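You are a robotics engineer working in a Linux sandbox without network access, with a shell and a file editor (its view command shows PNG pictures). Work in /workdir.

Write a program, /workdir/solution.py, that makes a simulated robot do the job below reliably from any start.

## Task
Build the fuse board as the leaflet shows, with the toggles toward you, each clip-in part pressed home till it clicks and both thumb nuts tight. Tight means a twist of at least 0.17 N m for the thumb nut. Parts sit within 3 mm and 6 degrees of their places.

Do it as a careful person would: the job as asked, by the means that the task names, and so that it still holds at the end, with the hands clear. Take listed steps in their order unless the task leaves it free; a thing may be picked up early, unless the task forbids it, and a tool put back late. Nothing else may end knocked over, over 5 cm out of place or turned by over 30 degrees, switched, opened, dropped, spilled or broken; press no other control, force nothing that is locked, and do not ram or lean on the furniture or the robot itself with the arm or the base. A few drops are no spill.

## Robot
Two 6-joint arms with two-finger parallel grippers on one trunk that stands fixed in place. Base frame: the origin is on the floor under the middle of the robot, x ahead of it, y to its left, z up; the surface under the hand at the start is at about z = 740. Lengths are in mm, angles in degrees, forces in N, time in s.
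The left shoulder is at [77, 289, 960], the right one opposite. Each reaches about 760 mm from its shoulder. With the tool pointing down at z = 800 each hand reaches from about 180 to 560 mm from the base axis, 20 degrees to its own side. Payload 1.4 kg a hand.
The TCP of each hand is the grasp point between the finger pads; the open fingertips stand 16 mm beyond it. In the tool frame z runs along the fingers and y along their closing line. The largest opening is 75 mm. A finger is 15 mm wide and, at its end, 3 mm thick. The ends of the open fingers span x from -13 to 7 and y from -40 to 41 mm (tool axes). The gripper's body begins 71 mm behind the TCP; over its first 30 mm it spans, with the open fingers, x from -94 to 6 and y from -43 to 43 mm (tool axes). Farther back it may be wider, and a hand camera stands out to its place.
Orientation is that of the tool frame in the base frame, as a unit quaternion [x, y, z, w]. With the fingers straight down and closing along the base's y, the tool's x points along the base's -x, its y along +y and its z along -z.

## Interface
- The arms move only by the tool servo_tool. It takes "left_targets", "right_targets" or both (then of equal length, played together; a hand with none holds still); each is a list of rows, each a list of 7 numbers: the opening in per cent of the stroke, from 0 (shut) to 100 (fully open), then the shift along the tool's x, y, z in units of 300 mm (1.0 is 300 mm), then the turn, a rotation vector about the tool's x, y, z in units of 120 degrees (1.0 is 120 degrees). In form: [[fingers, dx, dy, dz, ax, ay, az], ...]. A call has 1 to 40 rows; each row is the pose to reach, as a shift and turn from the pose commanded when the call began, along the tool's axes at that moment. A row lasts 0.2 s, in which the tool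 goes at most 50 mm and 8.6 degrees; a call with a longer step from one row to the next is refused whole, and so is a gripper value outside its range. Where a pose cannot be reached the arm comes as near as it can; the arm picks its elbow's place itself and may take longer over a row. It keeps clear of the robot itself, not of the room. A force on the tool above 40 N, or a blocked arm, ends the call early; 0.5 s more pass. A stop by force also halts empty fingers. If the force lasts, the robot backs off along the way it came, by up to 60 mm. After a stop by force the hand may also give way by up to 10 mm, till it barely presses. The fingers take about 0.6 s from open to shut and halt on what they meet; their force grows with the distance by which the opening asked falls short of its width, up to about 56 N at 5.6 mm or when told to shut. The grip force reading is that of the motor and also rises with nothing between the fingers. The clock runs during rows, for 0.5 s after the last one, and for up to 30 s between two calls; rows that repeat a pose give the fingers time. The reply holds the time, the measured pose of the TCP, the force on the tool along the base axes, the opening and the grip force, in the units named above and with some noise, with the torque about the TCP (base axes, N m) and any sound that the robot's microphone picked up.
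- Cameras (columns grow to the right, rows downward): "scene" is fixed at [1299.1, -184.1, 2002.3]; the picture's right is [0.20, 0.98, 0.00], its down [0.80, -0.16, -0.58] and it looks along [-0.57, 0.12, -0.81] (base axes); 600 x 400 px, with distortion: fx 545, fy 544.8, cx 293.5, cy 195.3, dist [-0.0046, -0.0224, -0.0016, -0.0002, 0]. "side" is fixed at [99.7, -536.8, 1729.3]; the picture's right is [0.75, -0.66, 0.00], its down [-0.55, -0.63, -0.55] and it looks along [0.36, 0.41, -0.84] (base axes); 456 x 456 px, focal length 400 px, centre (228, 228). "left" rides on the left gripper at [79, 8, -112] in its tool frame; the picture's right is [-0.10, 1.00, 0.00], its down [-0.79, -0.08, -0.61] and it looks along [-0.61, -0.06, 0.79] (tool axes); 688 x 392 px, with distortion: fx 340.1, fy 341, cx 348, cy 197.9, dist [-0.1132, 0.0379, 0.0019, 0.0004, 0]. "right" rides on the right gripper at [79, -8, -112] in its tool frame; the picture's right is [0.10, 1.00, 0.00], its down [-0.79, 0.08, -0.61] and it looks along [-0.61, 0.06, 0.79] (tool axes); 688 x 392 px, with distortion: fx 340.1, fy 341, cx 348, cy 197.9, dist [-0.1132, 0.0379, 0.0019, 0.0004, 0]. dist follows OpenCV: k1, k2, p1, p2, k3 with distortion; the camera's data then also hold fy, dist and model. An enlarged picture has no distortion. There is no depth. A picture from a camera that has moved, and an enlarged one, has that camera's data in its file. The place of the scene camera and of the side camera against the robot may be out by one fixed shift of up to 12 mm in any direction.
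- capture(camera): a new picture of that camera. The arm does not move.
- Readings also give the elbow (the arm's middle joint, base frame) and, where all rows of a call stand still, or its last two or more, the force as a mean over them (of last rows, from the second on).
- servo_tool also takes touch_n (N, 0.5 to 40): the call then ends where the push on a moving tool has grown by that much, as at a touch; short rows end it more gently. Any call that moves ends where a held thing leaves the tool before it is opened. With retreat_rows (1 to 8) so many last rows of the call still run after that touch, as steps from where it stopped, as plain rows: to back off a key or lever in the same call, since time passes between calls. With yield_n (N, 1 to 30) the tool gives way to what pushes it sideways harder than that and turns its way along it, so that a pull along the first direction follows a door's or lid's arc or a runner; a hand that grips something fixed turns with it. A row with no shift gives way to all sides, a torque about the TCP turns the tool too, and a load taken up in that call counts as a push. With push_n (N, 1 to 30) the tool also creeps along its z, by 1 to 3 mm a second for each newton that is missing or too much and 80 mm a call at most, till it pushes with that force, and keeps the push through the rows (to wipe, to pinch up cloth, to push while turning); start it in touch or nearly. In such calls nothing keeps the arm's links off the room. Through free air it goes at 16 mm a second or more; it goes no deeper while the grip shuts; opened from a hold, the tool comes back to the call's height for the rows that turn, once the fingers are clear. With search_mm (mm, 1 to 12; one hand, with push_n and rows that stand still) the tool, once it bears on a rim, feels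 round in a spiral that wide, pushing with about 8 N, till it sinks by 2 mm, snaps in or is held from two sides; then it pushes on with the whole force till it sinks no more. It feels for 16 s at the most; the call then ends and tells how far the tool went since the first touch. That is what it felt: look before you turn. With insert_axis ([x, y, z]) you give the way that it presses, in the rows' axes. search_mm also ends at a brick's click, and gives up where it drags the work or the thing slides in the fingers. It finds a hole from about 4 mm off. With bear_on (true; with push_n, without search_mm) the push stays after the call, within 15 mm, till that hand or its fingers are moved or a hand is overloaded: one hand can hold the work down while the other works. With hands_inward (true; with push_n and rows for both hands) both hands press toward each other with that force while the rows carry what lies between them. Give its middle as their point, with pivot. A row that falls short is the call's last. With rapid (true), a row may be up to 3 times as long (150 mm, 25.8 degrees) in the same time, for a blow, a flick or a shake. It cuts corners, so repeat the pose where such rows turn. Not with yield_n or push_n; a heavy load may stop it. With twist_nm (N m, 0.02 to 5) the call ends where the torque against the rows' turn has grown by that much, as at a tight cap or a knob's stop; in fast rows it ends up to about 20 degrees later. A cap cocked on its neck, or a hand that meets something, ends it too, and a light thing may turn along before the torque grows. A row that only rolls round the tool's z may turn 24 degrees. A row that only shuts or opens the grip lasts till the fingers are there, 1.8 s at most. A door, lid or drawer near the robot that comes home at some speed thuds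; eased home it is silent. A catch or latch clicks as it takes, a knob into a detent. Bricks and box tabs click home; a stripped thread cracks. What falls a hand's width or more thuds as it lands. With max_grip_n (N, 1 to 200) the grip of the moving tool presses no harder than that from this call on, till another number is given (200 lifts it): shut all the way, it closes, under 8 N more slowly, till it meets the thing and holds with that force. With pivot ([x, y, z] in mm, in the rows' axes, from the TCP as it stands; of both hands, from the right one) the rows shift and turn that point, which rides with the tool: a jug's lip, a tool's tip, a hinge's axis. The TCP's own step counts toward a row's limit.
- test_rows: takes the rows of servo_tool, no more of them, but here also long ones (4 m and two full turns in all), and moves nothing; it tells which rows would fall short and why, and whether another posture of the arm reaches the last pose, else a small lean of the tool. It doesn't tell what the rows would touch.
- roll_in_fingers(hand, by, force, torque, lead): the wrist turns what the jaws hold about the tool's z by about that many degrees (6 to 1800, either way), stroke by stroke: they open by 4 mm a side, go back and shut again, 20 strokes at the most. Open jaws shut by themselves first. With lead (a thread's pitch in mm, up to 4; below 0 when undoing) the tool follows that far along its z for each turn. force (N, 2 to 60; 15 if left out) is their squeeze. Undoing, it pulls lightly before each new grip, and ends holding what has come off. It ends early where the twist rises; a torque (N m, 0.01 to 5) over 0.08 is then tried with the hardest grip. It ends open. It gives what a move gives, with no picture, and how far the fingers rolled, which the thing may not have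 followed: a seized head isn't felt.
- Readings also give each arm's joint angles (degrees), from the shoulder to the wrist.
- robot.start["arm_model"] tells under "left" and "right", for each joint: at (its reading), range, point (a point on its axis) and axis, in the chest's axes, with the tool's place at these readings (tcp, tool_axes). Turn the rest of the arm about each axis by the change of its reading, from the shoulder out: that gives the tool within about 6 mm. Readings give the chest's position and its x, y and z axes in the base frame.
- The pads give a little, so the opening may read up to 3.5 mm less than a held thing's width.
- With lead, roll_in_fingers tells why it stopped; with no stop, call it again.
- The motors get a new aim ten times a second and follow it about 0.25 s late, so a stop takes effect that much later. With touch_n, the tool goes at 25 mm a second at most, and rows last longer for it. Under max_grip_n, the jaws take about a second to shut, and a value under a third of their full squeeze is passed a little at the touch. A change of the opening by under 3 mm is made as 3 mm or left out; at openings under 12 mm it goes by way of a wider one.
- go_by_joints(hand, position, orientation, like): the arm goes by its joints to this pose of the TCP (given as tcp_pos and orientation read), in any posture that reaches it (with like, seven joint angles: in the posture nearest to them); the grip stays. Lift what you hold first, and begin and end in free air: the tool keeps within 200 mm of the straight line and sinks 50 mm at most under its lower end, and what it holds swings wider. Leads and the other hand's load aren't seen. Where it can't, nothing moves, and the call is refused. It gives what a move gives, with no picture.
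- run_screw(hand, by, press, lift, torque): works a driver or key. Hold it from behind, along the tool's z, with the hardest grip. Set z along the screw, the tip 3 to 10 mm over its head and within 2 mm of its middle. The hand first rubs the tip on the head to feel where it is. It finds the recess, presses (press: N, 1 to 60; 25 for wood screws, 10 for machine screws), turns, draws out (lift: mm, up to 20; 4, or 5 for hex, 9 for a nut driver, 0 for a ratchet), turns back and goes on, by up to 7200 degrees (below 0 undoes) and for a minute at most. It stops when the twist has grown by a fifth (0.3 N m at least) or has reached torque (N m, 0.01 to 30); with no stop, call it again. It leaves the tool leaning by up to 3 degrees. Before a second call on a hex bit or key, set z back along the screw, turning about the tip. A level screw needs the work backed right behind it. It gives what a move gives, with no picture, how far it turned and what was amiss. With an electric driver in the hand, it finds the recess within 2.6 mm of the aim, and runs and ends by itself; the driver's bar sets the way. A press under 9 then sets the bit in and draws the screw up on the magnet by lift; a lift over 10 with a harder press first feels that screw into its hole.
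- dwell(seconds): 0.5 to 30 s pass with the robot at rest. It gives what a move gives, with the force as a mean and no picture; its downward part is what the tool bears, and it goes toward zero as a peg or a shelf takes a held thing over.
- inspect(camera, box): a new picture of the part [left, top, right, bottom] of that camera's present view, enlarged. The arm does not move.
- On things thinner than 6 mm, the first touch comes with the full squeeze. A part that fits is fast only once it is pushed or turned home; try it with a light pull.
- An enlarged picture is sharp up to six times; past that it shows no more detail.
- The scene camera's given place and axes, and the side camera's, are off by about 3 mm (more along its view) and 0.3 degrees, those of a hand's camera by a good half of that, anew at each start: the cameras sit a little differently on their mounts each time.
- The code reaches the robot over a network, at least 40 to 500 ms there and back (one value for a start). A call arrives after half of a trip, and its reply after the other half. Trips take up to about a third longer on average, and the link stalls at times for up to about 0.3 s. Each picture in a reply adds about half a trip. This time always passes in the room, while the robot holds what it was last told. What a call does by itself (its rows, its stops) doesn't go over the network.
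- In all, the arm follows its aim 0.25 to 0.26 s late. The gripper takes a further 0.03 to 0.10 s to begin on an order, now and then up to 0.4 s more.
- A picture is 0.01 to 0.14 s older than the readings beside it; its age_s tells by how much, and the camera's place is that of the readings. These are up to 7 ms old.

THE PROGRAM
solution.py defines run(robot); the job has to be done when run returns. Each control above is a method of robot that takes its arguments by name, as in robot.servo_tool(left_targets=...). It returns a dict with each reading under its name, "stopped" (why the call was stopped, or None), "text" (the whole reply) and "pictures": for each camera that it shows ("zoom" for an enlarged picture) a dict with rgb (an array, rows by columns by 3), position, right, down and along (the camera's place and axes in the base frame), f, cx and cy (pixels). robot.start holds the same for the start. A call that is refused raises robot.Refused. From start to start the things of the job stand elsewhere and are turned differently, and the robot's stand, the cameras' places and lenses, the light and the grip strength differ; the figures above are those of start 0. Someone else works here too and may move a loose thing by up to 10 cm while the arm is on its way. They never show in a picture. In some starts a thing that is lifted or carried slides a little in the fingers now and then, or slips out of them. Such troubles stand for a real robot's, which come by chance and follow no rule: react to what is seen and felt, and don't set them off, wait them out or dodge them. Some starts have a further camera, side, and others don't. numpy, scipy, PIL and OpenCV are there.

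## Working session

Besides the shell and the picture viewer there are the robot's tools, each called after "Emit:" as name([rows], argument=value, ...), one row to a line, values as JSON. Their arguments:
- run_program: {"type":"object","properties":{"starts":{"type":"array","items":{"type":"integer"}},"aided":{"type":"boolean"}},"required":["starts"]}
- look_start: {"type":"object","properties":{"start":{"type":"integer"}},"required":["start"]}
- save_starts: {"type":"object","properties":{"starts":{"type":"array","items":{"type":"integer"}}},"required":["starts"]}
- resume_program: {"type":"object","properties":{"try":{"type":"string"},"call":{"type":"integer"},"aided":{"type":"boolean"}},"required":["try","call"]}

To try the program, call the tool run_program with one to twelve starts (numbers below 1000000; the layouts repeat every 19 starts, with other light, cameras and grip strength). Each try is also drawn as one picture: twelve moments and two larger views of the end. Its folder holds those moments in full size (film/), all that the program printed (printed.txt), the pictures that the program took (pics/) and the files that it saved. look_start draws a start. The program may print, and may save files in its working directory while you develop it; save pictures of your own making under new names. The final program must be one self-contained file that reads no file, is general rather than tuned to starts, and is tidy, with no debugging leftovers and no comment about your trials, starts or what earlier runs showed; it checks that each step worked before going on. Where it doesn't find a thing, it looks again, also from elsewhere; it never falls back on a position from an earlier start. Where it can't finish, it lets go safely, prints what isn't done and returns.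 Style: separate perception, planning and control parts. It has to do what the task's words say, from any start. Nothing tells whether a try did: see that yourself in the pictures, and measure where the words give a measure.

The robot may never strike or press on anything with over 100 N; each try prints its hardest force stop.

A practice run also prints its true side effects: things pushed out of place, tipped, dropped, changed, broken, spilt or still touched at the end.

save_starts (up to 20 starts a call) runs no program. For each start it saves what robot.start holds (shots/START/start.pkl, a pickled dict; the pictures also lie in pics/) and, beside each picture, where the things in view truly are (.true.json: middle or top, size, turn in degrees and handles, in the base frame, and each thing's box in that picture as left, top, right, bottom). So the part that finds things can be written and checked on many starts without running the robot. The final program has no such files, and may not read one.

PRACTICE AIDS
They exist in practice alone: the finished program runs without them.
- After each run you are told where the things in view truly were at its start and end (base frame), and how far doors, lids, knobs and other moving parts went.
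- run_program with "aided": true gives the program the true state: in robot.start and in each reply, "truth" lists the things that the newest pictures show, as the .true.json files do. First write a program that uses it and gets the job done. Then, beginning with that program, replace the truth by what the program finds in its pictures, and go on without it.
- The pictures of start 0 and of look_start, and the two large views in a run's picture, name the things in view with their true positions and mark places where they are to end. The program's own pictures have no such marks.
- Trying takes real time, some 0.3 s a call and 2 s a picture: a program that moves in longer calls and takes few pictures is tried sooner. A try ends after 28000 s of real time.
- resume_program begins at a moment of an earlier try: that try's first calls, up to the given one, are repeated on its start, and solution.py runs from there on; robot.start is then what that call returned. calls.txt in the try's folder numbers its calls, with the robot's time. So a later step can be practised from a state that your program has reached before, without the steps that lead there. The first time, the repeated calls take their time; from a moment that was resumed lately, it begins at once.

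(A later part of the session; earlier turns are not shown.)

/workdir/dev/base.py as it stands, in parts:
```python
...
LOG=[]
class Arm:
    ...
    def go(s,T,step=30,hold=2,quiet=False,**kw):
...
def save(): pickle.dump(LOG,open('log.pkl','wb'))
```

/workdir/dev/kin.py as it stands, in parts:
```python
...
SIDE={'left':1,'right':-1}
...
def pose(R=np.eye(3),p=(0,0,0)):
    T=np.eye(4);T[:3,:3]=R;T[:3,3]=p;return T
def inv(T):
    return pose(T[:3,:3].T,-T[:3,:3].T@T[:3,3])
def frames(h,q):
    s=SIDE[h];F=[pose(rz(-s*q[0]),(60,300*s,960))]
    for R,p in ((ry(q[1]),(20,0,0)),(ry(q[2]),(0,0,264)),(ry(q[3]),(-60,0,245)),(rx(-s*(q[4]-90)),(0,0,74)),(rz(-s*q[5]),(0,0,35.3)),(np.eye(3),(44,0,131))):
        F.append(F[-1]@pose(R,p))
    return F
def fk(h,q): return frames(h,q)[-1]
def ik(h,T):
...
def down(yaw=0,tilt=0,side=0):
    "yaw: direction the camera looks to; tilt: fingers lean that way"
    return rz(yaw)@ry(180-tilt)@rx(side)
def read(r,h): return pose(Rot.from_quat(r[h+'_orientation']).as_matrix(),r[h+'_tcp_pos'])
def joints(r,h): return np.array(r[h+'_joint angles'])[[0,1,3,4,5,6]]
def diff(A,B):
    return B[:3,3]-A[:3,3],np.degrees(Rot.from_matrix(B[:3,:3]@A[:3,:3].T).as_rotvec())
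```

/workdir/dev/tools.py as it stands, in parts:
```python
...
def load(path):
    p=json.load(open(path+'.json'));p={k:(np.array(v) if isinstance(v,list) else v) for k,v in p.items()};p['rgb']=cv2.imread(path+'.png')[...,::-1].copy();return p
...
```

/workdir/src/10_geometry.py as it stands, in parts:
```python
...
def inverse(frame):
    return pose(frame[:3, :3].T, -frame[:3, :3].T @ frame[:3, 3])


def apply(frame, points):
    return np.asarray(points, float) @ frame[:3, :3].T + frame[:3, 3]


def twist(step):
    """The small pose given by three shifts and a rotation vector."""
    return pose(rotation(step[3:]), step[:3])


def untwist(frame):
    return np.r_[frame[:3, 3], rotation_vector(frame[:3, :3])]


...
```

```bash
cd /workdir && cat > dev/ana6c.py <<'E'
exec(open('/workdir/dev/tools.py').read())
import kin
OUT=pickle.load(open('/workdir/dev/ana6.pkl','rb'))
AX=[2,1,1,1,0,2]
def grav(h,q):
    F=kin.frames(h,q)
    ms=[(1,(0,0,132),1.3),(2,(-60,0,120),1.),(3,(0,0,40),.45),(4,(0,0,20),.35),(5,(10,0,50),.8)]
    tau=np.zeros(6)
    for j in range(6):
        ax=F[j][:3,AX[j]]*(1 if j in(1,2,3) else -kin.SIDE[h])
        for l,c,m in ms:
            if l>=j: tau[j]+=ax@np.cross((apply(F[l],c)-F[j][:3,3])/1000,[0,0,-9.81*m])
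    return tau
def fit(s,mode,show=False):
    T0,rows,_,_=OUT[s];rows=[r for r in rows if r['sc']>.42 and r['q'][0]>-5]
    L=pickle.load(open(f'/workdir/runs/006_start{s}/log.pkl','rb'))
    for r in rows:
        r['g']=grav(r['h'],r['q']);r['mount']=inverse(r['tcp'])@r['cam'];r['rel']=inverse(r['cam'])@r['T']
        e=[e for e in L if e[0]=='go' and e[1]==r['h'] and np.allclose(kin.joints(e[3],r['h']),r['q'])][0]
        r['lag']=kin.ik(r['h'],e[2])-r['q']
    sig=np.r_[[3]*6,[2,2,2,.25,.25,.25],np.array([.3,.3,.3,1,1,1])*mode[0],np.array([.3]*6)*mode[1],np.array([.3]*6)*mode[2]]+1e-6
    n=len(sig)
    def one(r,p,b):
        q=r['q']+p[:6]+p[12:18]*r['g']+p[18:24]*np.clip(r['lag']/[.25,1,1,1,1,.7],-1,1)+p[24:30]*np.tanh(r['g']/.03)
        return untwist(inverse(T0@twist(b))@kin.fk(r['h'],q)@r['mount']@twist(p[6:12])@r['rel'])
    x=np.zeros(2*n+6);W=np.tile(1/np.array([.4,.4,.5,.12,.12,.06]),len(rows));P=np.r_[np.ones(2*n),1/np.array([10,10,10,.3,.3,.5])**2]
    for it in range(4):
        J=np.zeros((len(rows),6,len(x)));R=[]
        for i,r in enumerate(rows):
            k=0 if r['h']=='left' else n;p=x[k:k+n]*sig;r0=one(r,p,x[-6:]);R.append(r0)
            for j in range(n):
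                if sig[j]>1e-5: J[i,:,k+j]=(one(r,p+np.eye(n)[j]*sig*.01,x[-6:])-r0)/.01
            for j in range(6): J[i,:,2*n+j]=(one(r,p,x[-6:]+np.eye(6)[j]*.01)-r0)/.01
        R=np.array(R);Jw=J.reshape(-1,len(x))*W[:,None];rw=R.ravel()*W
        x=x-np.linalg.solve(Jw.T@Jw+np.diag(P),Jw.T@rw+P*x)
    print(s,mode,'rms',R.std(0),'board',(T0@twist(x[-6:]))[:3,3])
    for k in (0,1):
        p=x[k*n:k*n+n]*sig;print('     off',p[:6],'mount',p[6:12],*[p[12+6*i:18+6*i] for i in range(3) if mode[i]])
for s in OUT:
    for mode in ((0,1,0),(1,1,0),(1,1,1)): fit(s,mode)
E
time python3 dev/ana6c.py
```

```text
1 (0, 1, 0) rms [0.43 0.47 0.65 0.21 0.13 0.11] board [467.1  -56.75 736.82]
     off [ 0.12  1.39 -0.41  3.15 -1.47 -0.75] mount [ 1.8   1.83 -1.56  0.11  0.15  0.05] [-0.21 -0.08  0.01 -0.02 -0.18 -0.14]
     off [-0.52  0.95  0.29  4.24  1.07 -0.3 ] mount [-0.96  1.23 -1.42  0.24 -0.1  -0.02] [-0.24 -0.06 -0.04 -0.07 -0.24 -0.05]
1 (1, 1, 0) rms [0.4  0.44 0.64 0.21 0.11 0.1 ] board [465.79 -56.14 733.04]
     off [ 0.08  1.19 -0.77  3.   -1.57 -0.67] mount [ 1.91  0.37 -0.36  0.06  0.11  0.02] [ 0.    0.01  0.15 -0.17  0.7  -0.88] [-0.21 -0.07  0.01 -0.05 -0.17 -0.13]
     off [-0.39  1.22  0.25  4.05  1.03 -0.24] mount [-1.1   0.4  -0.6   0.23 -0.08 -0.01] [ 0.   -0.01  0.05 -0.13  0.67 -0.4 ] [-0.23 -0.06 -0.03 -0.05 -0.2  -0.04]
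1 (1, 1, 1) rms [0.37 0.43 0.63 0.21 0.09 0.09] board [465.74 -55.86 733.72]
     off [ 0.08  1.06 -0.75  3.   -1.55 -0.66] mount [ 1.84  0.71 -0.55  0.09  0.12  0.02] [ 0.    0.02  0.15 -0.19  1.31 -0.22] [-0.2  -0.06  0.01 -0.05 -0.16 -0.17] [ 0.    0.01 -0.01  0.03 -0.14 -0.14]
     off [-0.37  1.16  0.25  4.21  1.03 -0.25] mount [-1.08  0.6  -0.72  0.24 -0.08 -0.01] [ 0.   -0.01  0.05 -0.12  0.58 -0.09] [-0.23 -0.06 -0.04 -0.06 -0.2  -0.07] [ 0.    0.01  0.   -0.13  0.   -0.08]
2 (0, 1, 0) rms [0.73 0.67 0.59 0.27 0.21 0.13] board [495.87  50.06 732.67]
     off [-0.68  1.52 -0.31 -3.13 -1.14 -1.01] mount [-1.48  2.6   0.5   0.12  0.06  0.13] [-0.05 -0.09 -0.04 -0.01 -0.02 -0.02]
     off [-0.63  1.26 -0.27 -2.72 -0.67  2.49] mount [-0.3   1.   -1.    0.24 -0.22 -0.12] [-0.15 -0.09 -0.09 -0.01 -0.15 -0.07]
2 (1, 1, 0) rms [0.69 0.61 0.54 0.28 0.17 0.11] board [492.95  49.68 729.41]
     off [-0.52  1.14  0.64 -3.17 -1.2  -0.84] mount [-1.57  1.11  1.73  0.07  0.04  0.11] [ 0.    0.02 -0.09  0.08  1.03 -0.42] [-0.05 -0.07 -0.04 -0.06  0.02 -0.  ]
     off [-0.58  0.77 -0.57 -2.97 -0.77  2.62] mount [-0.4   0.46 -0.56  0.28 -0.17 -0.08] [ 0.    0.02  0.22 -0.49  0.82 -0.91] [-0.14 -0.08 -0.1   0.01 -0.09 -0.07]
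2 (1, 1, 1) rms [0.66 0.61 0.53 0.27 0.17 0.11] board [492.68  49.44 729.4 ]
     off [-0.49  1.13  0.57 -3.16 -1.21 -0.82] mount [-1.61  1.29  1.68  0.09  0.04  0.11] [ 0.    0.02 -0.08  0.08  0.91  0.13] [-0.06 -0.08 -0.04 -0.07  0.03 -0.01] [ 0.    0.01  0.01  0.01  0.03 -0.08]
     off [-0.6   0.69 -0.64 -3.16 -0.8   2.61] mount [-0.47  0.74 -0.77  0.3  -0.18 -0.08] [ 0.    0.03  0.25 -0.59  1.15 -0.06] [-0.14 -0.08 -0.09  0.01 -0.08 -0.07] [ 0.    0.01 -0.01  0.16 -0.07 -0.1 ]
10 (0, 1, 0) rms [0.4  0.4  0.54 0.17 0.11 0.1 ] board [481.25 -91.72 730.07]
     off [-0.68  1.04  0.61  0.38  0.63 -2.24] mount [ 0.46  1.19 -2.3  -0.06 -0.04 -0.02] [-0.18 -0.08 -0.01 -0.02 -0.14 -0.03]
     off [ 1.04  1.    0.58 -1.6   0.75  5.05] mount [-0.17  1.38  2.35  0.03  0.02  0.07] [-0.21  0.06  0.1   0.06 -0.22 -0.02]
10 (1, 1, 0) rms [0.41 0.33 0.5  0.17 0.1  0.1 ] board [481.   -91.45 729.98]
     off [-0.7   1.04 -0.18  0.44  0.6  -2.27] mount [ 0.59  2.08 -3.08 -0.02 -0.03 -0.02] [ 0.    0.01  0.17 -0.5  -0.41  0.07] [-0.18 -0.1  -0.01 -0.04 -0.17 -0.03]
     off [ 1.07  1.09  1.34 -1.6   0.72  5.09] mount [-0.19  1.36  2.39  0.03  0.    0.05] [ 0.   -0.01 -0.14  0.05  0.14 -0.57] [-0.21  0.05  0.09  0.05 -0.21 -0.02]
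10 (1, 1, 1) rms [0.37 0.33 0.5  0.17 0.1  0.1 ] board [481.04 -91.17 729.99]
     off [-0.72  1.02 -0.13  0.45  0.6  -2.25] mount [ 0.54  2.11 -3.11 -0.01 -0.03 -0.01] [ 0.    0.01  0.16 -0.46 -0.52 -0.15] [-0.18 -0.1  -0.01 -0.04 -0.16 -0.02] [ 0.    0.01 -0.    0.    0.02  0.03]
     off [ 1.05  1.16  1.31 -1.63  0.71  5.06] mount [-0.14  1.69  2.26  0.03  0.02  0.06] [ 0.   -0.01 -0.13  0.04  0.79 -0.11] [-0.2   0.05  0.09  0.06 -0.22 -0.03] [ 0.    0.01  0.01 -0.02 -0.1  -0.09]
18 (0, 1, 0) rms [0.58 0.76 0.68 0.2  0.16 0.11] board [478.16 110.04 737.93]
     off [-1.27  0.86 -0.42  2.77  0.77 -1.45] mount [-0.3   1.07  0.46  0.19 -0.04 -0.  ] [-0.01 -0.04  0.05  0.08 -0.04  0.05]
     off [ 1.46  0.4  -0.04 -1.3   0.62 -0.41] mount [ 0.12 -0.13 -0.48  0.05 -0.08 -0.07] [-0.21 -0.02  0.06  0.08 -0.13 -0.07]
18 (1, 1, 0) rms [0.55 0.6  0.61 0.18 0.16 0.11] board [477.03 111.11 737.67]
     off [-1.23  0.21  0.43  2.86  0.87 -1.4 ] mount [-0.19 -0.38  1.53  0.11 -0.06 -0.03] [ 0.    0.05 -0.15  0.62  0.87 -0.3 ] [ 0.01 -0.06  0.08  0.16 -0.    0.09]
     off [ 1.57 -0.18 -1.64 -1.22  0.59 -0.29] mount [ 0.61 -1.25  0.83  0.03 -0.1  -0.1 ] [ 0.    0.04  0.28  0.35  0.32 -0.01] [-0.2  -0.02  0.05  0.1  -0.14 -0.07]
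18 (1, 1, 1) rms [0.46 0.6  0.56 0.17 0.16 0.11] board [476.75 110.68 736.96]
     off [-1.17  0.24  0.3   2.72  0.88 -1.4 ] mount [-0.04 -0.19  1.37  0.11 -0.13 -0.09] [ 0.    0.04 -0.1   0.47  1.32 -0.09] [-0.02 -0.04  0.12  0.2  -0.06  0.08] [ 0.    0.    0.    0.03 -0.15 -0.08]
     off [ 1.6  -0.13 -1.09 -1.44  0.65 -0.19] mount [ 0.58 -0.9   0.46  0.03 -0.09 -0.09] [ 0.    0.04  0.23  0.06 -0.02  0.03] [-0.21 -0.03  0.03  0.09 -0.14 -0.08] [ 0.   -0.   -0.01  0.15  0.07 -0.02]
real	0m6.115s
user	0m9.274s
sys	0m0.252s
```

```bash
cd /workdir
cat > dev/exp5.py <<'E'
def run(robot):
    A=Arm(robot,'right');h='right'
    def sync(T):
        r=robot.go_by_joints(hand=h,position=list(map(float,T[:3,3])),orientation=list(map(float,Rot.from_matrix(T[:3,:3]).as_quat())));A.cmd=T.copy();return r
    def show(tag,r):
        q=joints(r,h);print(tag,'t',r['time_s'],'tcp',r[h+'_tcp_pos'],'lag',ik(h,A.cmd)-q,'F',r.get(h+'_mean force',r[h+'_ft_force']),r[h+'_wrist_torque'],r['stopped'])
    A.g=0
    for R in (down(60,0),down(40,30)):
        sync(pose(R,(480,-60,880)))
        A.go(pose(R,(480,-60,810)),quiet=True)
        for z in list(range(800,690,-10)):
            r=A.go(pose(R,(480,-60,z)),step=4,quiet=True,hold=3);show(z,r)
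            if r['stopped']: print(r['text']);break
        A.go(A.cmd@pose(np.eye(3),R.T@[0,0,130]),quiet=True,step=15)
    R=down(40,30)
    sync(pose(R,(480,-60,880)));A.go(pose(R,(480,-60,810)),quiet=True)
    r=A.go(pose(R,(480,-60,740)),step=4,quiet=True,touch_n=3);show('touch',r);print(r['text'])
    for f in (8,16,25):
        r=robot.servo_tool(right_targets=[[0,0,0,0,0,0,0]]*10,push_n=f,insert_axis=list(map(float,R.T@[0,0,-1])));show('push',r);print(r['text'])
    r=robot.dwell(seconds=1);show('dwell',r)
    r=robot.servo_tool(right_targets=[[0,*map(float,R.T@[0,0,10*k/300]),0,0,0] for k in range(1,11)]);show('up',r)
    save()
E
cat dev/kin.py dev/base.py dev/exp5.py > solution.py
```

```text
(no output)
```

Emit:
run_program(starts=[0])

```text
start 0: the program crashed; ended at 0 s after 1 calls; force stops 0; side effects: none; picture: runs/007_start0/film.png
truly, at the start (base frame, mm): fuse board hood middle [681.0, 383.0, 772.0], turned -62.0 degrees; red toggle main switch middle [704.0, -395.0, 758.0], turned 148.0 degrees; blue toggle safety switch middle [370.0, -521.0, 758.0], turned -96.0 degrees; green toggle breaker middle [506.0, -345.0, 776.0], turned -84.0 degrees; orange toggle breaker middle [446.0, -208.0, 776.0], turned -77.0 degrees; black toggle breaker middle [481.0, -397.0, 776.0], turned -81.0 degrees; black toggle breaker middle [588.0, -390.0, 776.0], turned -90.0 degrees; purple toggle breaker middle [438.0, -269.0, 776.0], turned -67.0 degrees; yellow toggle breaker middle [462.0, -446.0, 776.0], turned -97.0 degrees; end stop middle [600.0, -248.0, 745.0], turned -64.0 degrees; end stop middle [532.0, -199.0, 745.0], turned 172.0 degrees; blue terminal bar middle [273.0, -298.0, 747.0], turned -94.0 degrees; green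 terminal bar middle [338.0, -160.0, 747.0], turned -74.0 degrees; cable grommet middle [292.0, 272.0, 752.0], turned 15.0 degrees; cable grommet middle [250.0, 376.0, 752.0], turned 55.0 degrees; cable grommet middle [357.0, 4.0, 752.0], turned 35.0 degrees
truly, at the end (base frame, mm): fuse board hood middle [681.0, 383.0, 772.0], turned -62.0 degrees; red toggle main switch middle [704.0, -395.0, 758.0], turned 148.0 degrees; blue toggle safety switch middle [370.0, -521.0, 758.0], turned -96.0 degrees; green toggle breaker middle [506.0, -345.0, 776.0], turned -84.0 degrees; orange toggle breaker middle [446.0, -208.0, 776.0], turned -77.0 degrees; black toggle breaker middle [481.0, -397.0, 776.0], turned -81.0 degrees; black toggle breaker middle [588.0, -390.0, 776.0], turned -90.0 degrees; purple toggle breaker middle [438.0, -269.0, 776.0], turned -67.0 degrees; yellow toggle breaker middle [462.0, -446.0, 776.0], turned -97.0 degrees; end stop middle [600.0, -248.0, 745.0], turned -64.0 degrees; end stop middle [532.0, -199.0, 745.0], turned 172.0 degrees; blue terminal bar middle [273.0, -298.0, 747.0], turned -94.0 degrees; green terminal bar middle [338.0, -160.0, 747.0], turned -74.0 degrees; cable grommet middle [292.0, 272.0, 752.0], turned 15.0 degrees; cable grommet middle [250.0, 376.0, 752.0], turned 55.0 degrees; cable grommet middle [357.0, 4.0, 752.0], turned 35.0 degrees
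Traceback (most recent call last):
  File "solution.py", line 78, in run
    sync(pose(R,(480,-60,880)))
    ~~~~^^^^^^^^^^^^^^^^^^^^^^^
  File "solution.py", line 73, in sync
    r=robot.go_by_joints(hand=h,position=list(map(float,T[:3,3])),orientation=list(map(float,Rot.from_matrix(T[:3,:3]).as_quat())));A.cmd=T.copy();return r
Refused: it found no way there; nothing moved
```

```bash
cd /workdir && python3 - <<'E'
exec(open('dev/kin.py').read())
for R in (down(60,0),down(40,30),down(90,0),down(30,0)):
    for p in ((480,-60,880),(480,-60,800),(440,-90,880),(440,-90,800),(440,-90,700)): print(p,ik('right',pose(R,p)))
E
sed -i 's/480,-60/440,-90/g' dev/exp5.py; cat dev/kin.py dev/base.py dev/exp5.py > solution.py
```

```text
(480, -60, 880) None
(480, -60, 800) [ 32.17798371  71.26587129  33.51503602  75.2190927   90.
 -27.82201629]
(440, -90, 880) [ 31.68192663  49.39151344  56.99012799  73.61835857  90.
 -28.31807337]
(440, -90, 800) [ 31.68192663  53.47320011  68.02172599  58.5050739   90.
 -28.31807337]
(440, -90, 700) [ 31.68192663  64.50209569  71.17285676  44.32504755  90.
 -28.31807337]
(480, -60, 880) [28.6993272  32.39283154 88.07286663 30.01763664 84.37720566 -9.81833291]
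(480, -60, 800) [28.6993272  39.67790086 95.84319145 14.96224249 84.37720566 -9.81833291]
(440, -90, 880) [ 27.655456    22.17262818 103.46852964  24.93576847  83.8636458
 -10.73194556]
(440, -90, 800) [ 27.655456    30.89240427 111.09283297   8.59168905  83.8636458
 -10.73194556]
(440, -90, 700) [ 27.655456    47.03096101 112.872906    -9.32694071  83.8636458
 -10.73194556]
(480, -60, 880) [ 34.06618321  65.22865413  27.17211456  87.5992313   90.
 -55.93381679]
(480, -60, 800) [ 34.06618321  63.99462312  47.84581787  68.15955901  90.
 -55.93381679]
(440, -90, 880) [ 33.7596012   44.87245348  64.98541737  70.14212915  90.
 -56.2403988 ]
(440, -90, 800) [ 33.7596012   49.76118619  74.96132402  55.27748979  90.
 -56.2403988 ]
(440, -90, 700) [ 33.7596012   61.33063566  77.89630541  40.77305892  90.
 -56.2403988 ]
(480, -60, 880) None
(480, -60, 800) [29.76615179 75.84772628 24.33268162 79.8195921  90.         -0.23384821]
(440, -90, 880) [29.02521    51.27635893 53.58594778 75.13769329 90.         -0.97479   ]
(440, -90, 800) [29.02521    54.97278862 65.19014388 59.8370675  90.         -0.97479   ]
(440, -90, 700) [29.02521    65.79126962 68.4523582  45.75637219 90.         -0.97479   ]
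```

Emit:
run_program(starts=[0], aided=true)

```text
start 0: the program ran to its end; ended at 66 s after 35 calls; force stops 1, the hardest at 40 N; side effects: none; picture: runs/008_start0/film.png
truly, at the start (base frame, mm): fuse board hood middle [681.0, 383.0, 772.0], turned -62.0 degrees; red toggle main switch middle [704.0, -395.0, 758.0], turned 148.0 degrees; blue toggle safety switch middle [370.0, -521.0, 758.0], turned -96.0 degrees; green toggle breaker middle [506.0, -345.0, 776.0], turned -84.0 degrees; orange toggle breaker middle [446.0, -208.0, 776.0], turned -77.0 degrees; black toggle breaker middle [481.0, -397.0, 776.0], turned -81.0 degrees; black toggle breaker middle [588.0, -390.0, 776.0], turned -90.0 degrees; purple toggle breaker middle [438.0, -269.0, 776.0], turned -67.0 degrees; yellow toggle breaker middle [462.0, -446.0, 776.0], turned -97.0 degrees; end stop middle [600.0, -248.0, 745.0], turned -64.0 degrees; end stop middle [532.0, -199.0, 745.0], turned 172.0 degrees; blue terminal bar middle [273.0, -298.0, 747.0], turned -94.0 degrees; green terminal bar middle [338.0, -160.0, 747.0], turned -74.0 degrees; cable grommet middle [292.0, 272.0, 752.0], turned 15.0 degrees; cable grommet middle [250.0, 376.0, 752.0], turned 55.0 degrees; cable grommet middle [357.0, 4.0, 752.0], turned 35.0 degrees
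truly, at the end (base frame, mm): fuse board hood middle [681.0, 383.0, 772.0], turned -62.0 degrees; red toggle main switch middle [704.0, -395.0, 758.0], turned 148.0 degrees; blue toggle safety switch middle [370.0, -521.0, 758.0], turned -96.0 degrees; green toggle breaker middle [506.0, -345.0, 776.0], turned -84.0 degrees; orange toggle breaker middle [446.0, -208.0, 776.0], turned -77.0 degrees; black toggle breaker middle [481.0, -397.0, 776.0], turned -81.0 degrees; black toggle breaker middle [588.0, -390.0, 776.0], turned -90.0 degrees; purple toggle breaker middle [438.0, -269.0, 776.0], turned -67.0 degrees; yellow toggle breaker middle [462.0, -446.0, 776.0], turned -97.0 degrees; end stop middle [600.0, -248.0, 745.0], turned -64.0 degrees; end stop middle [532.0, -199.0, 745.0], turned 172.0 degrees; blue terminal bar middle [273.0, -298.0, 747.0], turned -94.0 degrees; green terminal bar middle [338.0, -160.0, 747.0], turned -74.0 degrees; cable grommet middle [292.0, 272.0, 752.0], turned 15.0 degrees; cable grommet middle [250.0, 376.0, 752.0], turned 55.0 degrees; cable grommet middle [357.0, 4.0, 752.0], turned 35.0 degrees
20.9, 1177.0]
right joints allow a turn about the tool's z of: [130.0, -110.0]
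chest position: [-0.1, 0.0, 960.1]
chest axes: [[1.0, 0.0, 0.0002], [0.0, 1.0, 0.0], [-0.0002, 0.0, 1.0]]
stops so far: 1, the hardest at 40 N
push t 58.8 tcp [445.4, -88.8, 776.5] lag [-0.2  5.2  1.6 -6.  -0.8  0.6] F [-6.9, -3.78, 16.26] [-0.11, 0.18, 0.0] None
time_s: 58.8
left_tcp_pos: [314.3, 108.1, 987.8]
left_orientation: [0.008, 1.0, -0.013, 0.004]
left_ft_force: [-0.4, -0.9, 0.3]
left_mean force: [0.02, 0.01, -0.09]
left_wrist_torque: [0.03, 0.01, 0.0]
left_width: 75.0
left_gripper_force: 0.2
left_joint angles: [32.4, 17.3, 0.0, 82.7, 78.8, 89.0, 31.5]
left_elbow: [143.0, 246.9, 1212.1]
right_tcp_pos: [445.4, -88.8, 776.5]
right_orientation: [-0.334, 0.905, 0.081, 0.251]
right_ft_force: [-7.2, -4.4, 19.0]
right_mean force: [-6.9, -3.78, 16.26]
right_wrist_torque: [-0.11, 0.18, 0.0]
right_width: 0.0
right_gripper_force: 0.5
right_joint angles: [27.9, 34.8, 0.0, 111.6, 3.4, 84.7, -11.3]
right_elbow: [211.1, -219.9, 1176.9]
right joints allow a turn about the tool's z of: [130.0, -110.0]
chest position: [-0.3, 0.0, 960.1]
chest axes: [[1.0, 0.0, 0.0004], [0.0, 1.0, 0.0], [-0.0004, 0.0, 1.0]]
stops so far: 1, the hardest at 40 N
push t 61.4 tcp [445.9, -88.9, 775.2] lag [-0.1  5.   1.6 -5.9 -0.8  0.6] F [-11.1, -5.94, 24.59] [-0.15, 0.2, -0.01] None
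time_s: 61.4
left_tcp_pos: [314.3, 108.1, 987.8]
left_orientation: [0.008, 1.0, -0.013, 0.004]
left_ft_force: [0.8, 0.2, 1.1]
left_mean force: [0.15, 0.08, 0.01]
left_wrist_torque: [0.01, -0.01, -0.02]
left_width: 75.0
left_gripper_force: 0.0
left_joint angles: [32.4, 17.3, 0.0, 82.7, 78.8, 89.0, 31.5]
left_elbow: [143.0, 246.9, 1212.1]
right_tcp_pos: [445.9, -88.9, 775.2]
right_orientation: [-0.334, 0.905, 0.081, 0.251]
right_ft_force: [-11.6, -6.8, 27.1]
right_mean force: [-11.1, -5.94, 24.59]
right_wrist_torque: [-0.15, 0.2, -0.01]
right_width: 0.0
right_gripper_force: 1.0
right_joint angles: [27.8, 35.0, 0.0, 111.6, 3.3, 84.7, -11.3]
right_elbow: [212.1, -220.0, 1176.0]
right joints allow a turn about the tool's z of: [130.0, -110.0]
chest position: [-0.6, 0.0, 960.0]
chest axes: [[1.0, 0.0, 0.0007], [0.0, 1.0, 0.0001], [-0.0007, -0.0001, 1.0]]
stops so far: 1, the hardest at 40 N
dwell t 62.9 tcp [445.9, -88.9, 775.2] lag [-0.1  5.   1.6 -5.9 -0.8  0.6] F [-12.49, -6.55, 27.21] [-0.18, 0.22, 0.06] None
up t 65.5 tcp [440.1, -91.2, 818.9] lag [ -0.2  11.4   4.  -15.9  -0.8   0.6] F [-0.5, -0.1, -3.1] [0.0, -0.04, 0.03] None
```

```bash
cd /workdir && grep -E '^([0-9]+ t|touch|push t|dwell|up t|stopped|sound)' runs/008_start0/printed.txt | cut -c1-220; grep -B2 -A3 -i 'stop' runs/008_start0/printed.txt | grep -v '^left\|^right\|^chest' | head -30; cat runs/008_start0/calls.txt | cut -c1-150 | tail -8
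```

```text
800 t 4.8 tcp [442.3, -86.1, 815.6] lag [-0.2  2.1  0.1 -0.6  0.4  0.6] F [0.08, 0.02, 1.94] [0.01, 0.1, 0.02] None
790 t 6.7 tcp [442.1, -86.0, 804.1] lag [-0.2  1.5  0.6 -1.   0.4  0.6] F [0.16, 0.26, 1.21] [0.03, 0.07, 0.02] None
780 t 8.4 tcp [443.2, -85.6, 795.1] lag [-0.1  1.6  0.8 -1.   0.4  0.6] F [-0.11, 0.19, 1.72] [0.02, 0.04, 0.01] None
770 t 10.2 tcp [443.7, -85.2, 785.7] lag [-0.2  1.7  0.8 -1.1  0.4  0.5] F [0.41, -0.13, 1.62] [0.01, 0.03, -0.01] None
760 t 11.9 tcp [444.0, -84.8, 775.5] lag [-0.2  1.6  0.9 -1.2  0.4  0.5] F [0.48, 0.14, 1.64] [0.0, 0.07, 0.03] None
750 t 13.7 tcp [444.2, -84.8, 771.6] lag [-0.2  2.2  1.3 -2.2  0.4  0.5] F [0.65, 0.67, 7.05] [0.02, 0.01, 0.02] None
740 t 15.5 tcp [444.1, -84.9, 770.9] lag [-0.2  3.2  1.6 -3.5  0.4  0.5] F [-0.14, 0.77, 10.89] [0.03, 0.03, 0.01] None
730 t 17.3 tcp [444.2, -84.7, 770.2] lag [-0.2  4.3  1.7 -4.8  0.4  0.5] F [-2.35, -0.7, 13.28] [0.06, 0.04, 0.04] None
720 t 19.0 tcp [444.1, -84.7, 769.4] lag [-0.2  5.5  1.8 -5.9  0.4  0.5] F [-4.5, -1.77, 16.83] [0.11, 0.01, 0.07] None
710 t 20.8 tcp [444.1, -84.5, 768.6] lag [-0.2  6.6  1.8 -7.3  0.3  0.4] F [-6.39, -2.24, 20.99] [0.18, 0.04, 0.05] None
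700 t 22.5 tcp [444.3, -84.6, 767.8] lag [-0.2  7.5  2.3 -8.9  0.3  0.4] F [-6.25, -2.55, 24.42] [0.18, 0.0, 0.1] None
800 t 29.8 tcp [444.5, -89.4, 812.7] lag [-0.2  1.5  0.7 -1.2 -0.9  0.8] F [0.16, 0.15, 2.17] [-0.07, 0.01, 0.0] None
790 t 31.6 tcp [445.7, -88.6, 802.5] lag [-0.2  1.4  0.9 -1.1 -0.9  0.7] F [0.14, 0.07, 2.01] [-0.09, 0.04, -0.01] None
780 t 33.4 tcp [445.6, -89.0, 792.2] lag [-0.2  1.4  0.7 -1.2 -0.9  0.7] F [0.21, 0.51, 1.99] [-0.07, 0.0, -0.02] None
770 t 35.1 tcp [445.8, -88.5, 782.4] lag [-0.2  1.4  0.7 -1.1 -0.9  0.7] F [-0.2, 0.09, 2.02] [-0.06, 0.04, 0.02] None
760 t 36.9 tcp [445.8, -88.6, 778.0] lag [-0.2  2.4  0.9 -2.1 -0.9  0.7] F [-1.77, -1.2, 7.9] [-0.16, 0.11, 0.02] None
750 t 38.6 tcp [445.8, -88.4, 776.7] lag [-0.2  3.8  1.1 -3.8 -0.9  0.7] F [-4.72, -2.86, 14.57] [-0.2, 0.16, 0.02] None
740 t 40.4 tcp [445.6, -88.7, 776.1] lag [-0.2  5.3  1.2 -5.3 -0.9  0.6] F [-7.34, -3.67, 20.47] [-0.23, 0.2, 0.05] None
730 t 42.2 tcp [445.7, -88.7, 775.0] lag [-0.1  6.8  1.3 -7.  -0.9  0.6] F [-11.42, -6.25, 27.41] [-0.22, 0.28, 0.03] None
720 t 44.0 tcp [444.0, -89.3, 769.9] lag [-0.2  7.8  1.2 -8.5 -0.9  0.6] F [-13.87, -7.81, 32.41] [-0.24, 0.23, 0.06] None
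710 t 45.2 tcp [446.6, -88.5, 778.7] lag [ -0.1  10.8   1.2 -10.7  -0.9   0.6] F [-1.3, -0.8, 0.9] [-0.04, 0.02, -0.01] stopped in row 4 (right hand): the force on the tool passed its limit at 40 N (the readings are from
stopped in row 4 (right hand): the force on the tool passed its limit at 40 N (the readings are from after the stop); the commanded pose is now the measured one
touch t 53.7 tcp [445.4, -89.0, 779.4] lag [-0.1  5.7  1.6 -6.5 -0.8  0.6] F [-1.1, -0.4, 2.2] [0.03, -0.03, 0.0] stopped in row 14 (right hand): the force on the tool changed by as much as was asked; the commanded pose 
stopped in row 14 (right hand): the force on the tool changed by as much as was asked; the commanded pose now lies on the row's line, as far along as the tool got
push t 56.3 tcp [445.2, -88.5, 777.2] lag [-0.2  5.4  1.6 -6.2 -0.9  0.6] F [-2.63, -1.52, 6.95] [-0.09, 0.16, 0.06] None
push t 58.8 tcp [445.4, -88.8, 776.5] lag [-0.2  5.2  1.6 -6.  -0.8  0.6] F [-6.9, -3.78, 16.26] [-0.11, 0.18, 0.0] None
push t 61.4 tcp [445.9, -88.9, 775.2] lag [-0.1  5.   1.6 -5.9 -0.8  0.6] F [-11.1, -5.94, 24.59] [-0.15, 0.2, -0.01] None
dwell t 62.9 tcp [445.9, -88.9, 775.2] lag [-0.1  5.   1.6 -5.9 -0.8  0.6] F [-12.49, -6.55, 27.21] [-0.18, 0.22, 0.06] None
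up t 65.5 tcp [440.1, -91.2, 818.9] lag [ -0.2  11.4   4.  -15.9  -0.8   0.6] F [-0.5, -0.1, -3.1] [0.0, -0.04, 0.03] None
730 t 42.2 tcp [445.7, -88.7, 775.0] lag [-0.1  6.8  1.3 -7.  -0.9  0.6] F [-11.42, -6.25, 27.41] [-0.22, 0.28, 0.03] None
720 t 44.0 tcp [444.0, -89.3, 769.9] lag [-0.2  7.8  1.2 -8.5 -0.9  0.6] F [-13.87, -7.81, 32.41] [-0.24, 0.23, 0.06] None
710 t 45.2 tcp [446.6, -88.5, 778.7] lag [ -0.1  10.8   1.2 -10.7  -0.9   0.6] F [-1.3, -0.8, 0.9] [-0.04, 0.02, -0.01] stopped in row 4 (right hand): the force on the tool passed its limit at 40 N (the readings are from after the stop); the commanded pose is now the measured one
time_s: 45.2
--
stops so far: 1, the hardest at 40 N
stopped in row 4 (right hand): the force on the tool passed its limit at 40 N (the readings are from after the stop); the commanded pose is now the measured one
touch t 53.7 tcp [445.4, -89.0, 779.4] lag [-0.1  5.7  1.6 -6.5 -0.8  0.6] F [-1.1, -0.4, 2.2] [0.03, -0.03, 0.0] stopped in row 14 (right hand): the force on the tool changed by as much as was asked; the commanded pose now lies on the row's line, as far along as the tool got
time_s: 53.7
--
stops so far: 1, the hardest at 40 N
stopped in row 14 (right hand): the force on the tool changed by as much as was asked; the commanded pose now lies on the row's line, as far along as the tool got
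push t 56.3 tcp [445.2, -88.5, 777.2] lag [-0.2  5.4  1.6 -6.2 -0.9  0.6] F [-2.63, -1.52, 6.95] [-0.09, 0.16, 0.06] None
time_s: 56.3
--
stops so far: 1, the hardest at 40 N
push t 58.8 tcp [445.4, -88.8, 776.5] lag [-0.2  5.2  1.6 -6.  -0.8  0.6] F [-6.9, -3.78, 16.26] [-0.11, 0.18, 0.0] None
time_s: 58.8
--
stops so far: 1, the hardest at 40 N
push t 61.4 tcp [445.9, -88.9, 775.2] lag [-0.1  5.   1.6 -5.9 -0.8  0.6] F [-11.1, -5.94, 24.59] [-0.15, 0.2, -0.01] None
time_s: 61.4
--
stops so far: 1, the hardest at 40 N
dwell t 62.9 tcp [445.9, -88.9, 775.2] lag [-0.1  5.   1.6 -5.9 -0.8  0.6] F [-12.49, -6.55, 27.21] [-0.18, 0.22, 0.06] None
up t 65.5 tcp [440.1, -91.2, 818.9] lag [ -0.2  11.4   4.  -15.9  -0.8   0.6] F [-0.5, -0.1, -3.1] [0.0, -0.04, 0.03] None
28 48.7 s go_by_joints
29 50.3 s servo_tool
30 53.7 s servo_tool
31 56.3 s servo_tool
32 58.8 s servo_tool
33 61.4 s servo_tool
34 62.9 s dwell
35 65.5 s servo_tool
```

```bash
cd /workdir && cat > dev/ana8.py <<'E'
exec(open('dev/kin.py').read());exec(open('dev/base.py').read())
np.set_printoptions(precision=2,suppress=True,linewidth=220)
def jac(h,q):
    T=fk(h,q);return np.array([np.r_[diff(T,fk(h,q+d*1e-3))]/1e-3 for d in np.eye(6)]).T
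E=[];TAU=[]
for f in ('008_start0','005_start0','006_start1','006_start2','006_start10','006_start18'):
  L=pickle.load(open(f'runs/{f}/log.pkl','rb'));E=[];TAU=[]
  for k,e in enumerate([e for e in L if e[0]=='go']):
    h=e[1];qc=ik(h,e[2]);q=joints(e[3],h);J=jac(h,q)
    if e[3]['stopped'] : break
    if qc is None: continue
    F=np.array(e[3].get(h+'_mean force',e[3][h+'_ft_force']));M=np.array(e[3][h+'_wrist_torque'])
    tau=J[:3].T@F*180/np.pi/1000+J[3:].T@M
    E.append(qc-q);TAU.append(tau)
  E=np.array(E);TAU=np.array(TAU)
  print(f,len(E))
  for j in range(6): print('  ',j,np.polyfit(E[:,j],TAU[:,j],1)*[57.3,1],np.corrcoef(E[:,j],TAU[:,j])[0,1].round(2),np.percentile(E[:,j],[5,25,50,75,95]))
E
python3 dev/ana8.py
```

```text
008_start0 23
   0 [17.08  0.18] 0.06 [-0.24 -0.24 -0.22 -0.22 -0.12]
   1 [-75.53   0.73] -0.97 [1.37 1.51 2.07 4.83 7.43]
   2 [-62.88  -0.05] -0.88 [0.14 0.72 0.94 1.28 1.82]
   3 [-14.2   -0.33] -0.9 [-8.37 -5.05 -1.21 -1.07 -0.6 ]
   4 [2.06 0.01] 0.32 [-0.94 -0.94  0.3   0.4   0.4 ]
   5 [-14.28   0.15] -0.58 [0.39 0.48 0.57 0.67 0.76]
005_start0 123
   0 [-23.68   0.06] -0.51 [-0.34 -0.18 -0.    0.22  0.54]
   1 [4.64 0.17] 0.16 [-1.51 -0.66  0.31  1.02  1.71]
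   2 [-52.55   0.01] -0.9 [-1.75 -1.21 -0.31  0.5   0.99]
   3 [10.03  0.22] 0.3 [-1.47 -0.84  0.21  1.25  2.31]
   4 [-1.86 -0.02] -0.37 [-1.39 -1.11  0.01  1.09  1.29]
   5 [-3.83  0.01] -0.6 [-0.89 -0.69 -0.12  0.78  1.07]
006_start1 33
   0 [-23.97  -0.05] -0.59 [-0.52 -0.34  0.12  0.37  0.51]
   1 [19.17  0.21] 0.74 [-1.72 -1.08  0.86  1.28  1.59]
   2 [-62.83   0.18] -0.8 [-1.54 -1.17 -0.88  0.64  1.13]
   3 [13.4   0.41] 0.26 [-1.5  -1.27  0.68  1.07  1.44]
   4 [-0.15  0.01] -0.02 [-0.97 -0.71  0.68  0.92  1.04]
   5 [-6.16 -0.  ] -0.55 [-1.06 -0.81  0.5   0.79  0.9 ]
006_start2 33
   0 [-18.09  -0.  ] -0.37 [-0.45 -0.06  0.06  0.27  0.56]
   1 [20.91  0.24] 0.72 [-1.8  -1.13  1.01  1.58  1.68]
   2 [-68.14  -0.04] -0.91 [-1.95 -1.45 -0.85  0.68  1.17]
   3 [17.53  0.28] 0.29 [-1.25 -0.66  1.06  1.23  1.6 ]
   4 [-1.56  0.01] -0.32 [-1.2  -1.01  0.6   0.98  1.14]
   5 [-5.81  0.  ] -0.48 [-0.86 -0.63 -0.35  0.76  0.91]
006_start10 33
   0 [-25.75  -0.02] -0.74 [-0.49 -0.29  0.1   0.41  0.58]
   1 [15.02  0.33] 0.76 [-1.89 -1.44  1.07  1.46  1.79]
   2 [-56.56   0.02] -0.89 [-2.16 -1.34 -0.66  0.86  1.23]
   3 [24.82  0.13] 0.54 [-1.57 -1.04  0.93  1.36  1.96]
   4 [0.48 0.  ] 0.09 [-0.98 -0.77  0.71  0.95  1.09]
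   5 [-8.45  0.04] -0.7 [-0.86 -0.62  0.32  0.83  1.04]
006_start18 33
   0 [-17.07  -0.03] -0.41 [-0.42 -0.19  0.18  0.31  0.61]
   1 [15.21  0.27] 0.56 [-1.88 -1.21  0.67  1.13  1.53]
   2 [-59.08   0.23] -0.85 [-1.95 -1.14 -0.08  0.73  1.41]
   3 [28.58  0.2 ] 0.59 [-1.46 -0.9   0.85  1.21  1.73]
   4 [0.1  0.01] 0.02 [-1.23 -1.05 -0.06  1.05  1.25]
   5 [-6.24  0.02] -0.63 [-1.12 -0.84 -0.28  0.84  1.06]
```

```bash
cd /workdir && cat > dev/ana9.py <<'E'
exec(open('dev/kin.py').read());exec(open('dev/base.py').read())
import cv2
np.set_printoptions(precision=2,suppress=True,linewidth=220)
AX=[2,1,1,1,0,2]
def grav(h,q):
    F=frames(h,q)
    ms=[(1,(0,0,132),1.3),(2,(-60,0,120),1.),(3,(0,0,40),.45),(4,(0,0,20),.35),(5,(10,0,50),.8)]
    tau=np.zeros(6)
    for j in range(6):
        ax=F[j][:3,AX[j]]*(1 if j in(1,2,3) else -SIDE[h])
        for l,c,m in ms:
            if l>=j: tau[j]+=ax@np.cross((F[l][:3,:3]@c+F[l][:3,3]-F[j][:3,3])/1000,[0,0,-9.81*m])
    return tau
for f in ('005_start0','006_start1','006_start2','006_start10','006_start18'):
  L=pickle.load(open(f'runs/{f}/log.pkl','rb'))
  for h in ('left','right'):
    G=[e for e in L if e[0]=='go' and e[1]==h];D=[[] for _ in range(6)]
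    for a,b in zip(G,G[1:]):
        qc=ik(h,b[2]);q=joints(b[3],h);dd=inv(a[2])@b[2];rv=Rot.from_matrix(dd[:3,:3]).as_rotvec()
        qp=ik(h,a[2]@pose(Rot.from_rotvec(rv*.7).as_matrix(),dd[:3,3]*.7))
        if qc is None or qp is None: continue
        g=grav(h,q);dq=q-joints(a[3],h)
        for j in range(6):
            if abs(dq[j])>.3 and (qc-qp)[j]*dq[j]>0 and (abs((qc-qp)[j])>1.5 or abs(dq[j])<4): D[j].append((np.sign(dq[j]),g[j],qc[j]-q[j],abs(dq[j])))
    out=[]
    for j in range(6):
        d=np.array(D[j]);A=np.c_[d[:,0]*0+1,d[:,0]]
        if j in(1,2,3): A=np.c_[A,d[:,0]*(abs(d[:,1])-abs(d[:,1]).mean())]
        x=np.linalg.lstsq(A,d[:,2],rcond=None)[0];out.append('%s±%.2f'%(x,(A@x-d[:,2]).std())+(' g%.1f'%abs(d[:,1]).mean() if j in(1,2,3) else ''))
    print(f,h,*out)
L=pickle.load(open(f'runs/005_start0/log.pkl','rb'))
G=[e for e in L if e[0] in('go','dwell')][-91:];prev=None
for k,e in enumerate(G[:30]):
    h=e[1];qc=ik(h,e[2]);q=joints(e[3],h)
    if prev is not None: print(e[0][0],'dcmd',qc-pc,'dq',q-prev,'lag',qc-q)
    prev=q;pc=qc
E
python3 dev/ana9.py
```

```text
005_start0 left [-0.03  0.14]±0.23 [-0.24  1.5   0.17]±0.16 g9.3 [-0.18  1.09  0.17]±0.22 g5.6 [0.21 1.95 1.02]±0.55 g0.4 [0.32 1.59]±0.22 [0.61 1.73]±0.38
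005_start0 right [0.09 0.26]±0.15 [-0.16  1.52  0.13]±0.28 g8.5 [-0.31  1.16  0.3 ]±0.44 g5.2 [0.12 1.18 1.07]±0.31 g0.2 [-0.03  1.21]±0.28 [0.12 0.91]±0.43
006_start1 left [0.01 0.37]±0.14 [-0.3   1.45  0.1 ]±0.45 g8.9 [-0.19  0.86  2.02]±0.71 g5.6 [-0.14  1.25  0.11]±0.31 g0.5 [0.01 0.82]±0.13 [-0.06  0.77]±0.16
006_start1 right [-0.02  0.37]±0.19 [0.01 1.17 0.07]±0.19 g7.7 [-0.21  0.95 -0.31]±0.18 g5.6 [-0.09  1.17  0.13]±0.11 g0.4 [0.04 0.97]±0.19 [-0.05  0.87]±0.11
006_start2 left [0.06 0.13]±0.20 [-0.03  1.24  0.09]±0.38 g8.9 [-0.26  0.99  0.07]±0.45 g5.6 [0.02 1.25 0.09]±0.28 g0.5 [-0.06  1.07]±0.10 [0.1  0.72]±0.12
006_start2 right [-0.    0.31]±0.21 [-0.3   1.58  0.15]±0.16 g9.1 [-0.31  1.22  0.51]±0.28 g5.5 [0.12 1.05 0.51]±0.31 g0.3 [-0.08  0.94]±0.15 [0.03 0.77]±0.14
006_start10 left [0.02 0.27]±0.19 [-0.22  1.64  0.11]±0.31 g8.9 [-0.26  1.21 -0.42]±0.61 g5.6 [0.25 1.11 1.12]±0.27 g0.5 [-0.04  0.92]±0.14 [0.07 0.78]±0.15
006_start10 right [0.03 0.41]±0.17 [-0.26  1.45  0.14]±0.20 g8.1 [-0.17  1.15 -0.58]±0.45 g5.6 [-0.07  1.39  0.51]±0.37 g0.5 [0.06 0.91]±0.11 [0.11 0.68]±0.22
006_start18 left [0.02 0.24]±0.26 [-0.18  1.28  0.02]±0.29 g7.9 [-0.15  0.98  0.53]±0.46 g5.7 [0.17 1.06 1.31]±0.25 g0.5 [0.   1.09]±0.18 [0.04 0.88]±0.22
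006_start18 right [0.06 0.3 ]±0.18 [-0.34  1.47  0.21]±0.18 g8.6 [-0.04  1.12 -0.45]±0.62 g5.6 [0.   1.3  0.79]±0.40 g0.4 [-0.04  1.11]±0.07 [-0.03  0.77]±0.19
d dcmd [0. 0. 0. 0. 0. 0.] dq [ 0.1  0.   0.  -0.1  0.   0.1] lag [ 0.33 -0.51 -0.7  -1.06  1.1   0.92]
g dcmd [-0.88 -0.24  0.03  3.19 -1.75  0.3 ] dq [-0.4 -0.1  0.   0.9 -0.2  0.4] lag [-0.15 -0.65 -0.66  1.24 -0.45  0.82]
g dcmd [-0.2  -0.74 -0.85  0.61  0.02 -2.52] dq [ 0.   0.  -0.2  0.8  0.  -1. ] lag [-0.35 -1.39 -1.31  1.05 -0.43 -0.69]
g dcmd [-0.05 -0.09  0.49 -1.75  2.51  3.9 ] dq [ 0.   0.  -0.1  0.   1.   2.6] lag [-0.4  -1.49 -0.72 -0.7   1.08  0.6 ]
g dcmd [-1.93 -1.63 -0.18 -0.29 -2.16 -2.37] dq [-2.2 -1.6 -0.1 -0.3 -0.2 -1.2] lag [-0.13 -1.52 -0.8  -0.7  -0.88 -0.57]
g dcmd [ 4.83  0.78 -0.2   4.93  0.87  1.34] dq [4.7 0.1 0.  3.5 0.1 0.2] lag [-0.   -0.84 -1.01  0.73 -0.12  0.57]
g dcmd [-2.63 -0.54  0.55 -3.87 -3.75 -4.04] dq [-2.6 -0.1  0.  -2.3 -2.7 -2.8] lag [-0.03 -1.28 -0.46 -0.83 -1.16 -0.67]
g dcmd [ 0.44  0.7  -0.27 -0.03  2.53  0.53] dq [ 0.2  0.1  0.  -0.1  0.3  0. ] lag [ 0.21 -0.67 -0.73 -0.76  1.06 -0.14]
g dcmd [ 0.67  1.84  0.42 -1.83  1.39  0.01] dq [ 0.7  0.1  0.  -1.6  1.6  0.1] lag [ 0.18  1.06 -0.31 -0.99  0.85 -0.22]
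d dcmd [0. 0. 0. 0. 0. 0.] dq [0. 0. 0. 0. 0. 0.] lag [ 0.18  1.06 -0.31 -0.99  0.85 -0.22]
g dcmd [ 0.29 -1.96  0.59  1.6  -3.96  0.56] dq [ 0.2 -0.1  0.   0.1 -1.7  0. ] lag [ 0.26 -0.8   0.29  0.51 -1.41  0.34]
g dcmd [-0.83  1.34 -1.9  -2.17  2.9  -0.46] dq [-0.4  0.  -0.4 -0.7  0.3  0. ] lag [-0.16  0.54 -1.21 -0.97  1.19 -0.12]
g dcmd [ 0.18  0.49 -0.67  2.72  2.05  0.51] dq [ 0.1  0.  -0.3  0.4  2.1  0. ] lag [-0.08  1.03 -1.58  1.36  1.14  0.39]
g dcmd [-1.05 -0.01  1.9   1.28 -3.14 -3.55] dq [-0.8  0.1 -0.1  1.4 -0.9 -2.4] lag [-0.33  0.92  0.43  1.24 -1.1  -0.76]
g dcmd [ 0.7  -1.2   0.52 -1.4  -2.57  0.86] dq [ 0.3 -0.1  0.2  0.  -2.5  0.1] lag [ 0.07 -0.17  0.75 -0.16 -1.17 -0.  ]
g dcmd [ 0.99  1.13 -1.42 -0.39  4.15  4.99] dq [ 0.8  0.1  0.  -0.1  1.7  4.2] lag [ 0.27  0.85 -0.67 -0.45  1.28  0.79]
g dcmd [-0.01 -0.42  0.55 -0.52  1.22 -8.16] dq [ 0.   0.   0.   0.   1.3 -6.7] lag [ 0.26  0.43 -0.12 -0.97  1.2  -0.67]
g dcmd [-1.01 -0.22 -1.33  1.18 -3.41  9.34] dq [-0.3 -0.1 -0.1  0.  -1.   7.9] lag [-0.46  0.3  -1.35  0.21 -1.21  0.77]
d dcmd [0. 0. 0. 0. 0. 0.] dq [-0.1  0.   0.   0.   0.   0. ] lag [-0.36  0.3  -1.35  0.21 -1.21  0.77]
g dcmd [ 0.01  0.64  2.64  0.1  -0.45 -7.13] dq [-0.1  0.1  0.9  0.  -0.7 -5.8] lag [-0.24  0.84  0.39  0.31 -0.96 -0.56]
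g dcmd [ 1.88 -0.78 -1.91 -0.48  1.37  7.1 ] dq [ 1.3  0.  -0.1  0.1  0.2  5.5] lag [ 0.34  0.06 -1.42 -0.26  0.21  1.04]
g dcmd [-1.72  0.13 -0.03  0.65 -1.68 -0.56] dq [-0.9 -0.1  0.   0.  -0.2  0. ] lag [-0.48  0.29 -1.44  0.39 -1.28  0.48]
g dcmd [ 1.49 -1.54 -1.75  0.29  7.16 -5.  ] dq [ 0.6 -0.1 -2.3  0.1  4.6 -3.8] lag [ 0.41 -1.15 -0.89  0.58  1.29 -0.72]
g dcmd [-2.77  2.11  1.63 -2.25 -5.79  4.6 ] dq [-2.2  0.2  0.2 -0.6 -3.3  3.1] lag [-0.17  0.76  0.53 -1.06 -1.21  0.78]
g dcmd [ 0.85 -0.31  0.66 -0.68  0.06 -4.45] dq [ 0.4  0.   0.5 -0.7 -0.2 -2.9] lag [ 0.28  0.45  0.7  -1.04 -0.95 -0.77]
g dcmd [ 0.41 -1.4  -0.92  4.6   0.53  2.69] dq [ 0.3 -0.1  0.   1.9  0.1  1. ] lag [ 0.39 -0.85 -0.22  1.66 -0.52  0.92]
g dcmd [ 0.51  0.7   0.86 -2.06  0.67 -3.32] dq [ 0.4  0.   0.1 -0.1  0.1 -1.7] lag [ 0.49 -0.15  0.54 -0.3   0.05 -0.69]
d dcmd [0. 0. 0. 0. 0. 0.] dq [0.1 0.  0.  0.  0.  0. ] lag [ 0.39 -0.15  0.54 -0.3   0.05 -0.69]
g dcmd [ 0.32 -0.17 -0.83 -2.65 -1.35  8.36] dq [ 0.3  0.   0.  -1.7 -0.2  6.6] lag [ 0.42 -0.32 -0.28 -1.25 -1.09  1.06]
```

```bash
cd /workdir && cat > dev/exp6.py <<'E'
def run(robot):
    A=Arm(robot,'right');h='right'
    def sync(T):
        r=robot.go_by_joints(hand=h,position=list(map(float,T[:3,3])),orientation=list(map(float,Rot.from_matrix(T[:3,:3]).as_quat())));A.cmd=T.copy();return r
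    T=pose(down(40,15),(450,-90,880));sync(T);qc=ik(h,T)
    def step(tag,d,hold=0,step=30):
        nonlocal qc
        qc=qc+d;r=A.go(fk(h,qc),quiet=True,hold=hold,step=step);LOG.append(('step',tag,qc.copy(),{k:v for k,v in r.items() if k!='pictures'}))
    for tag,m in (('a',np.array([1,1,1,0,0,0.])),('b',np.array([0,0,0,1,1,0.])),('c',np.array([0,0,0,0,0,1.]))):
        step(tag,-m*3.5,hold=1)
        step(tag,m*np.array([.3,2,1.5,1.6,1.6,1]),hold=1)
        for k in range(30): step(tag,m*np.array([.04,.07,.07,.07,.07,.07]))
        step(tag,-m*np.array([.3,2,1.5,1.6,1.6,1]),hold=1)
        for k in range(15): step(tag,-m*.15)
    save()
E
cat dev/kin.py dev/base.py dev/exp6.py > solution.py
```

```text
(no output)
```

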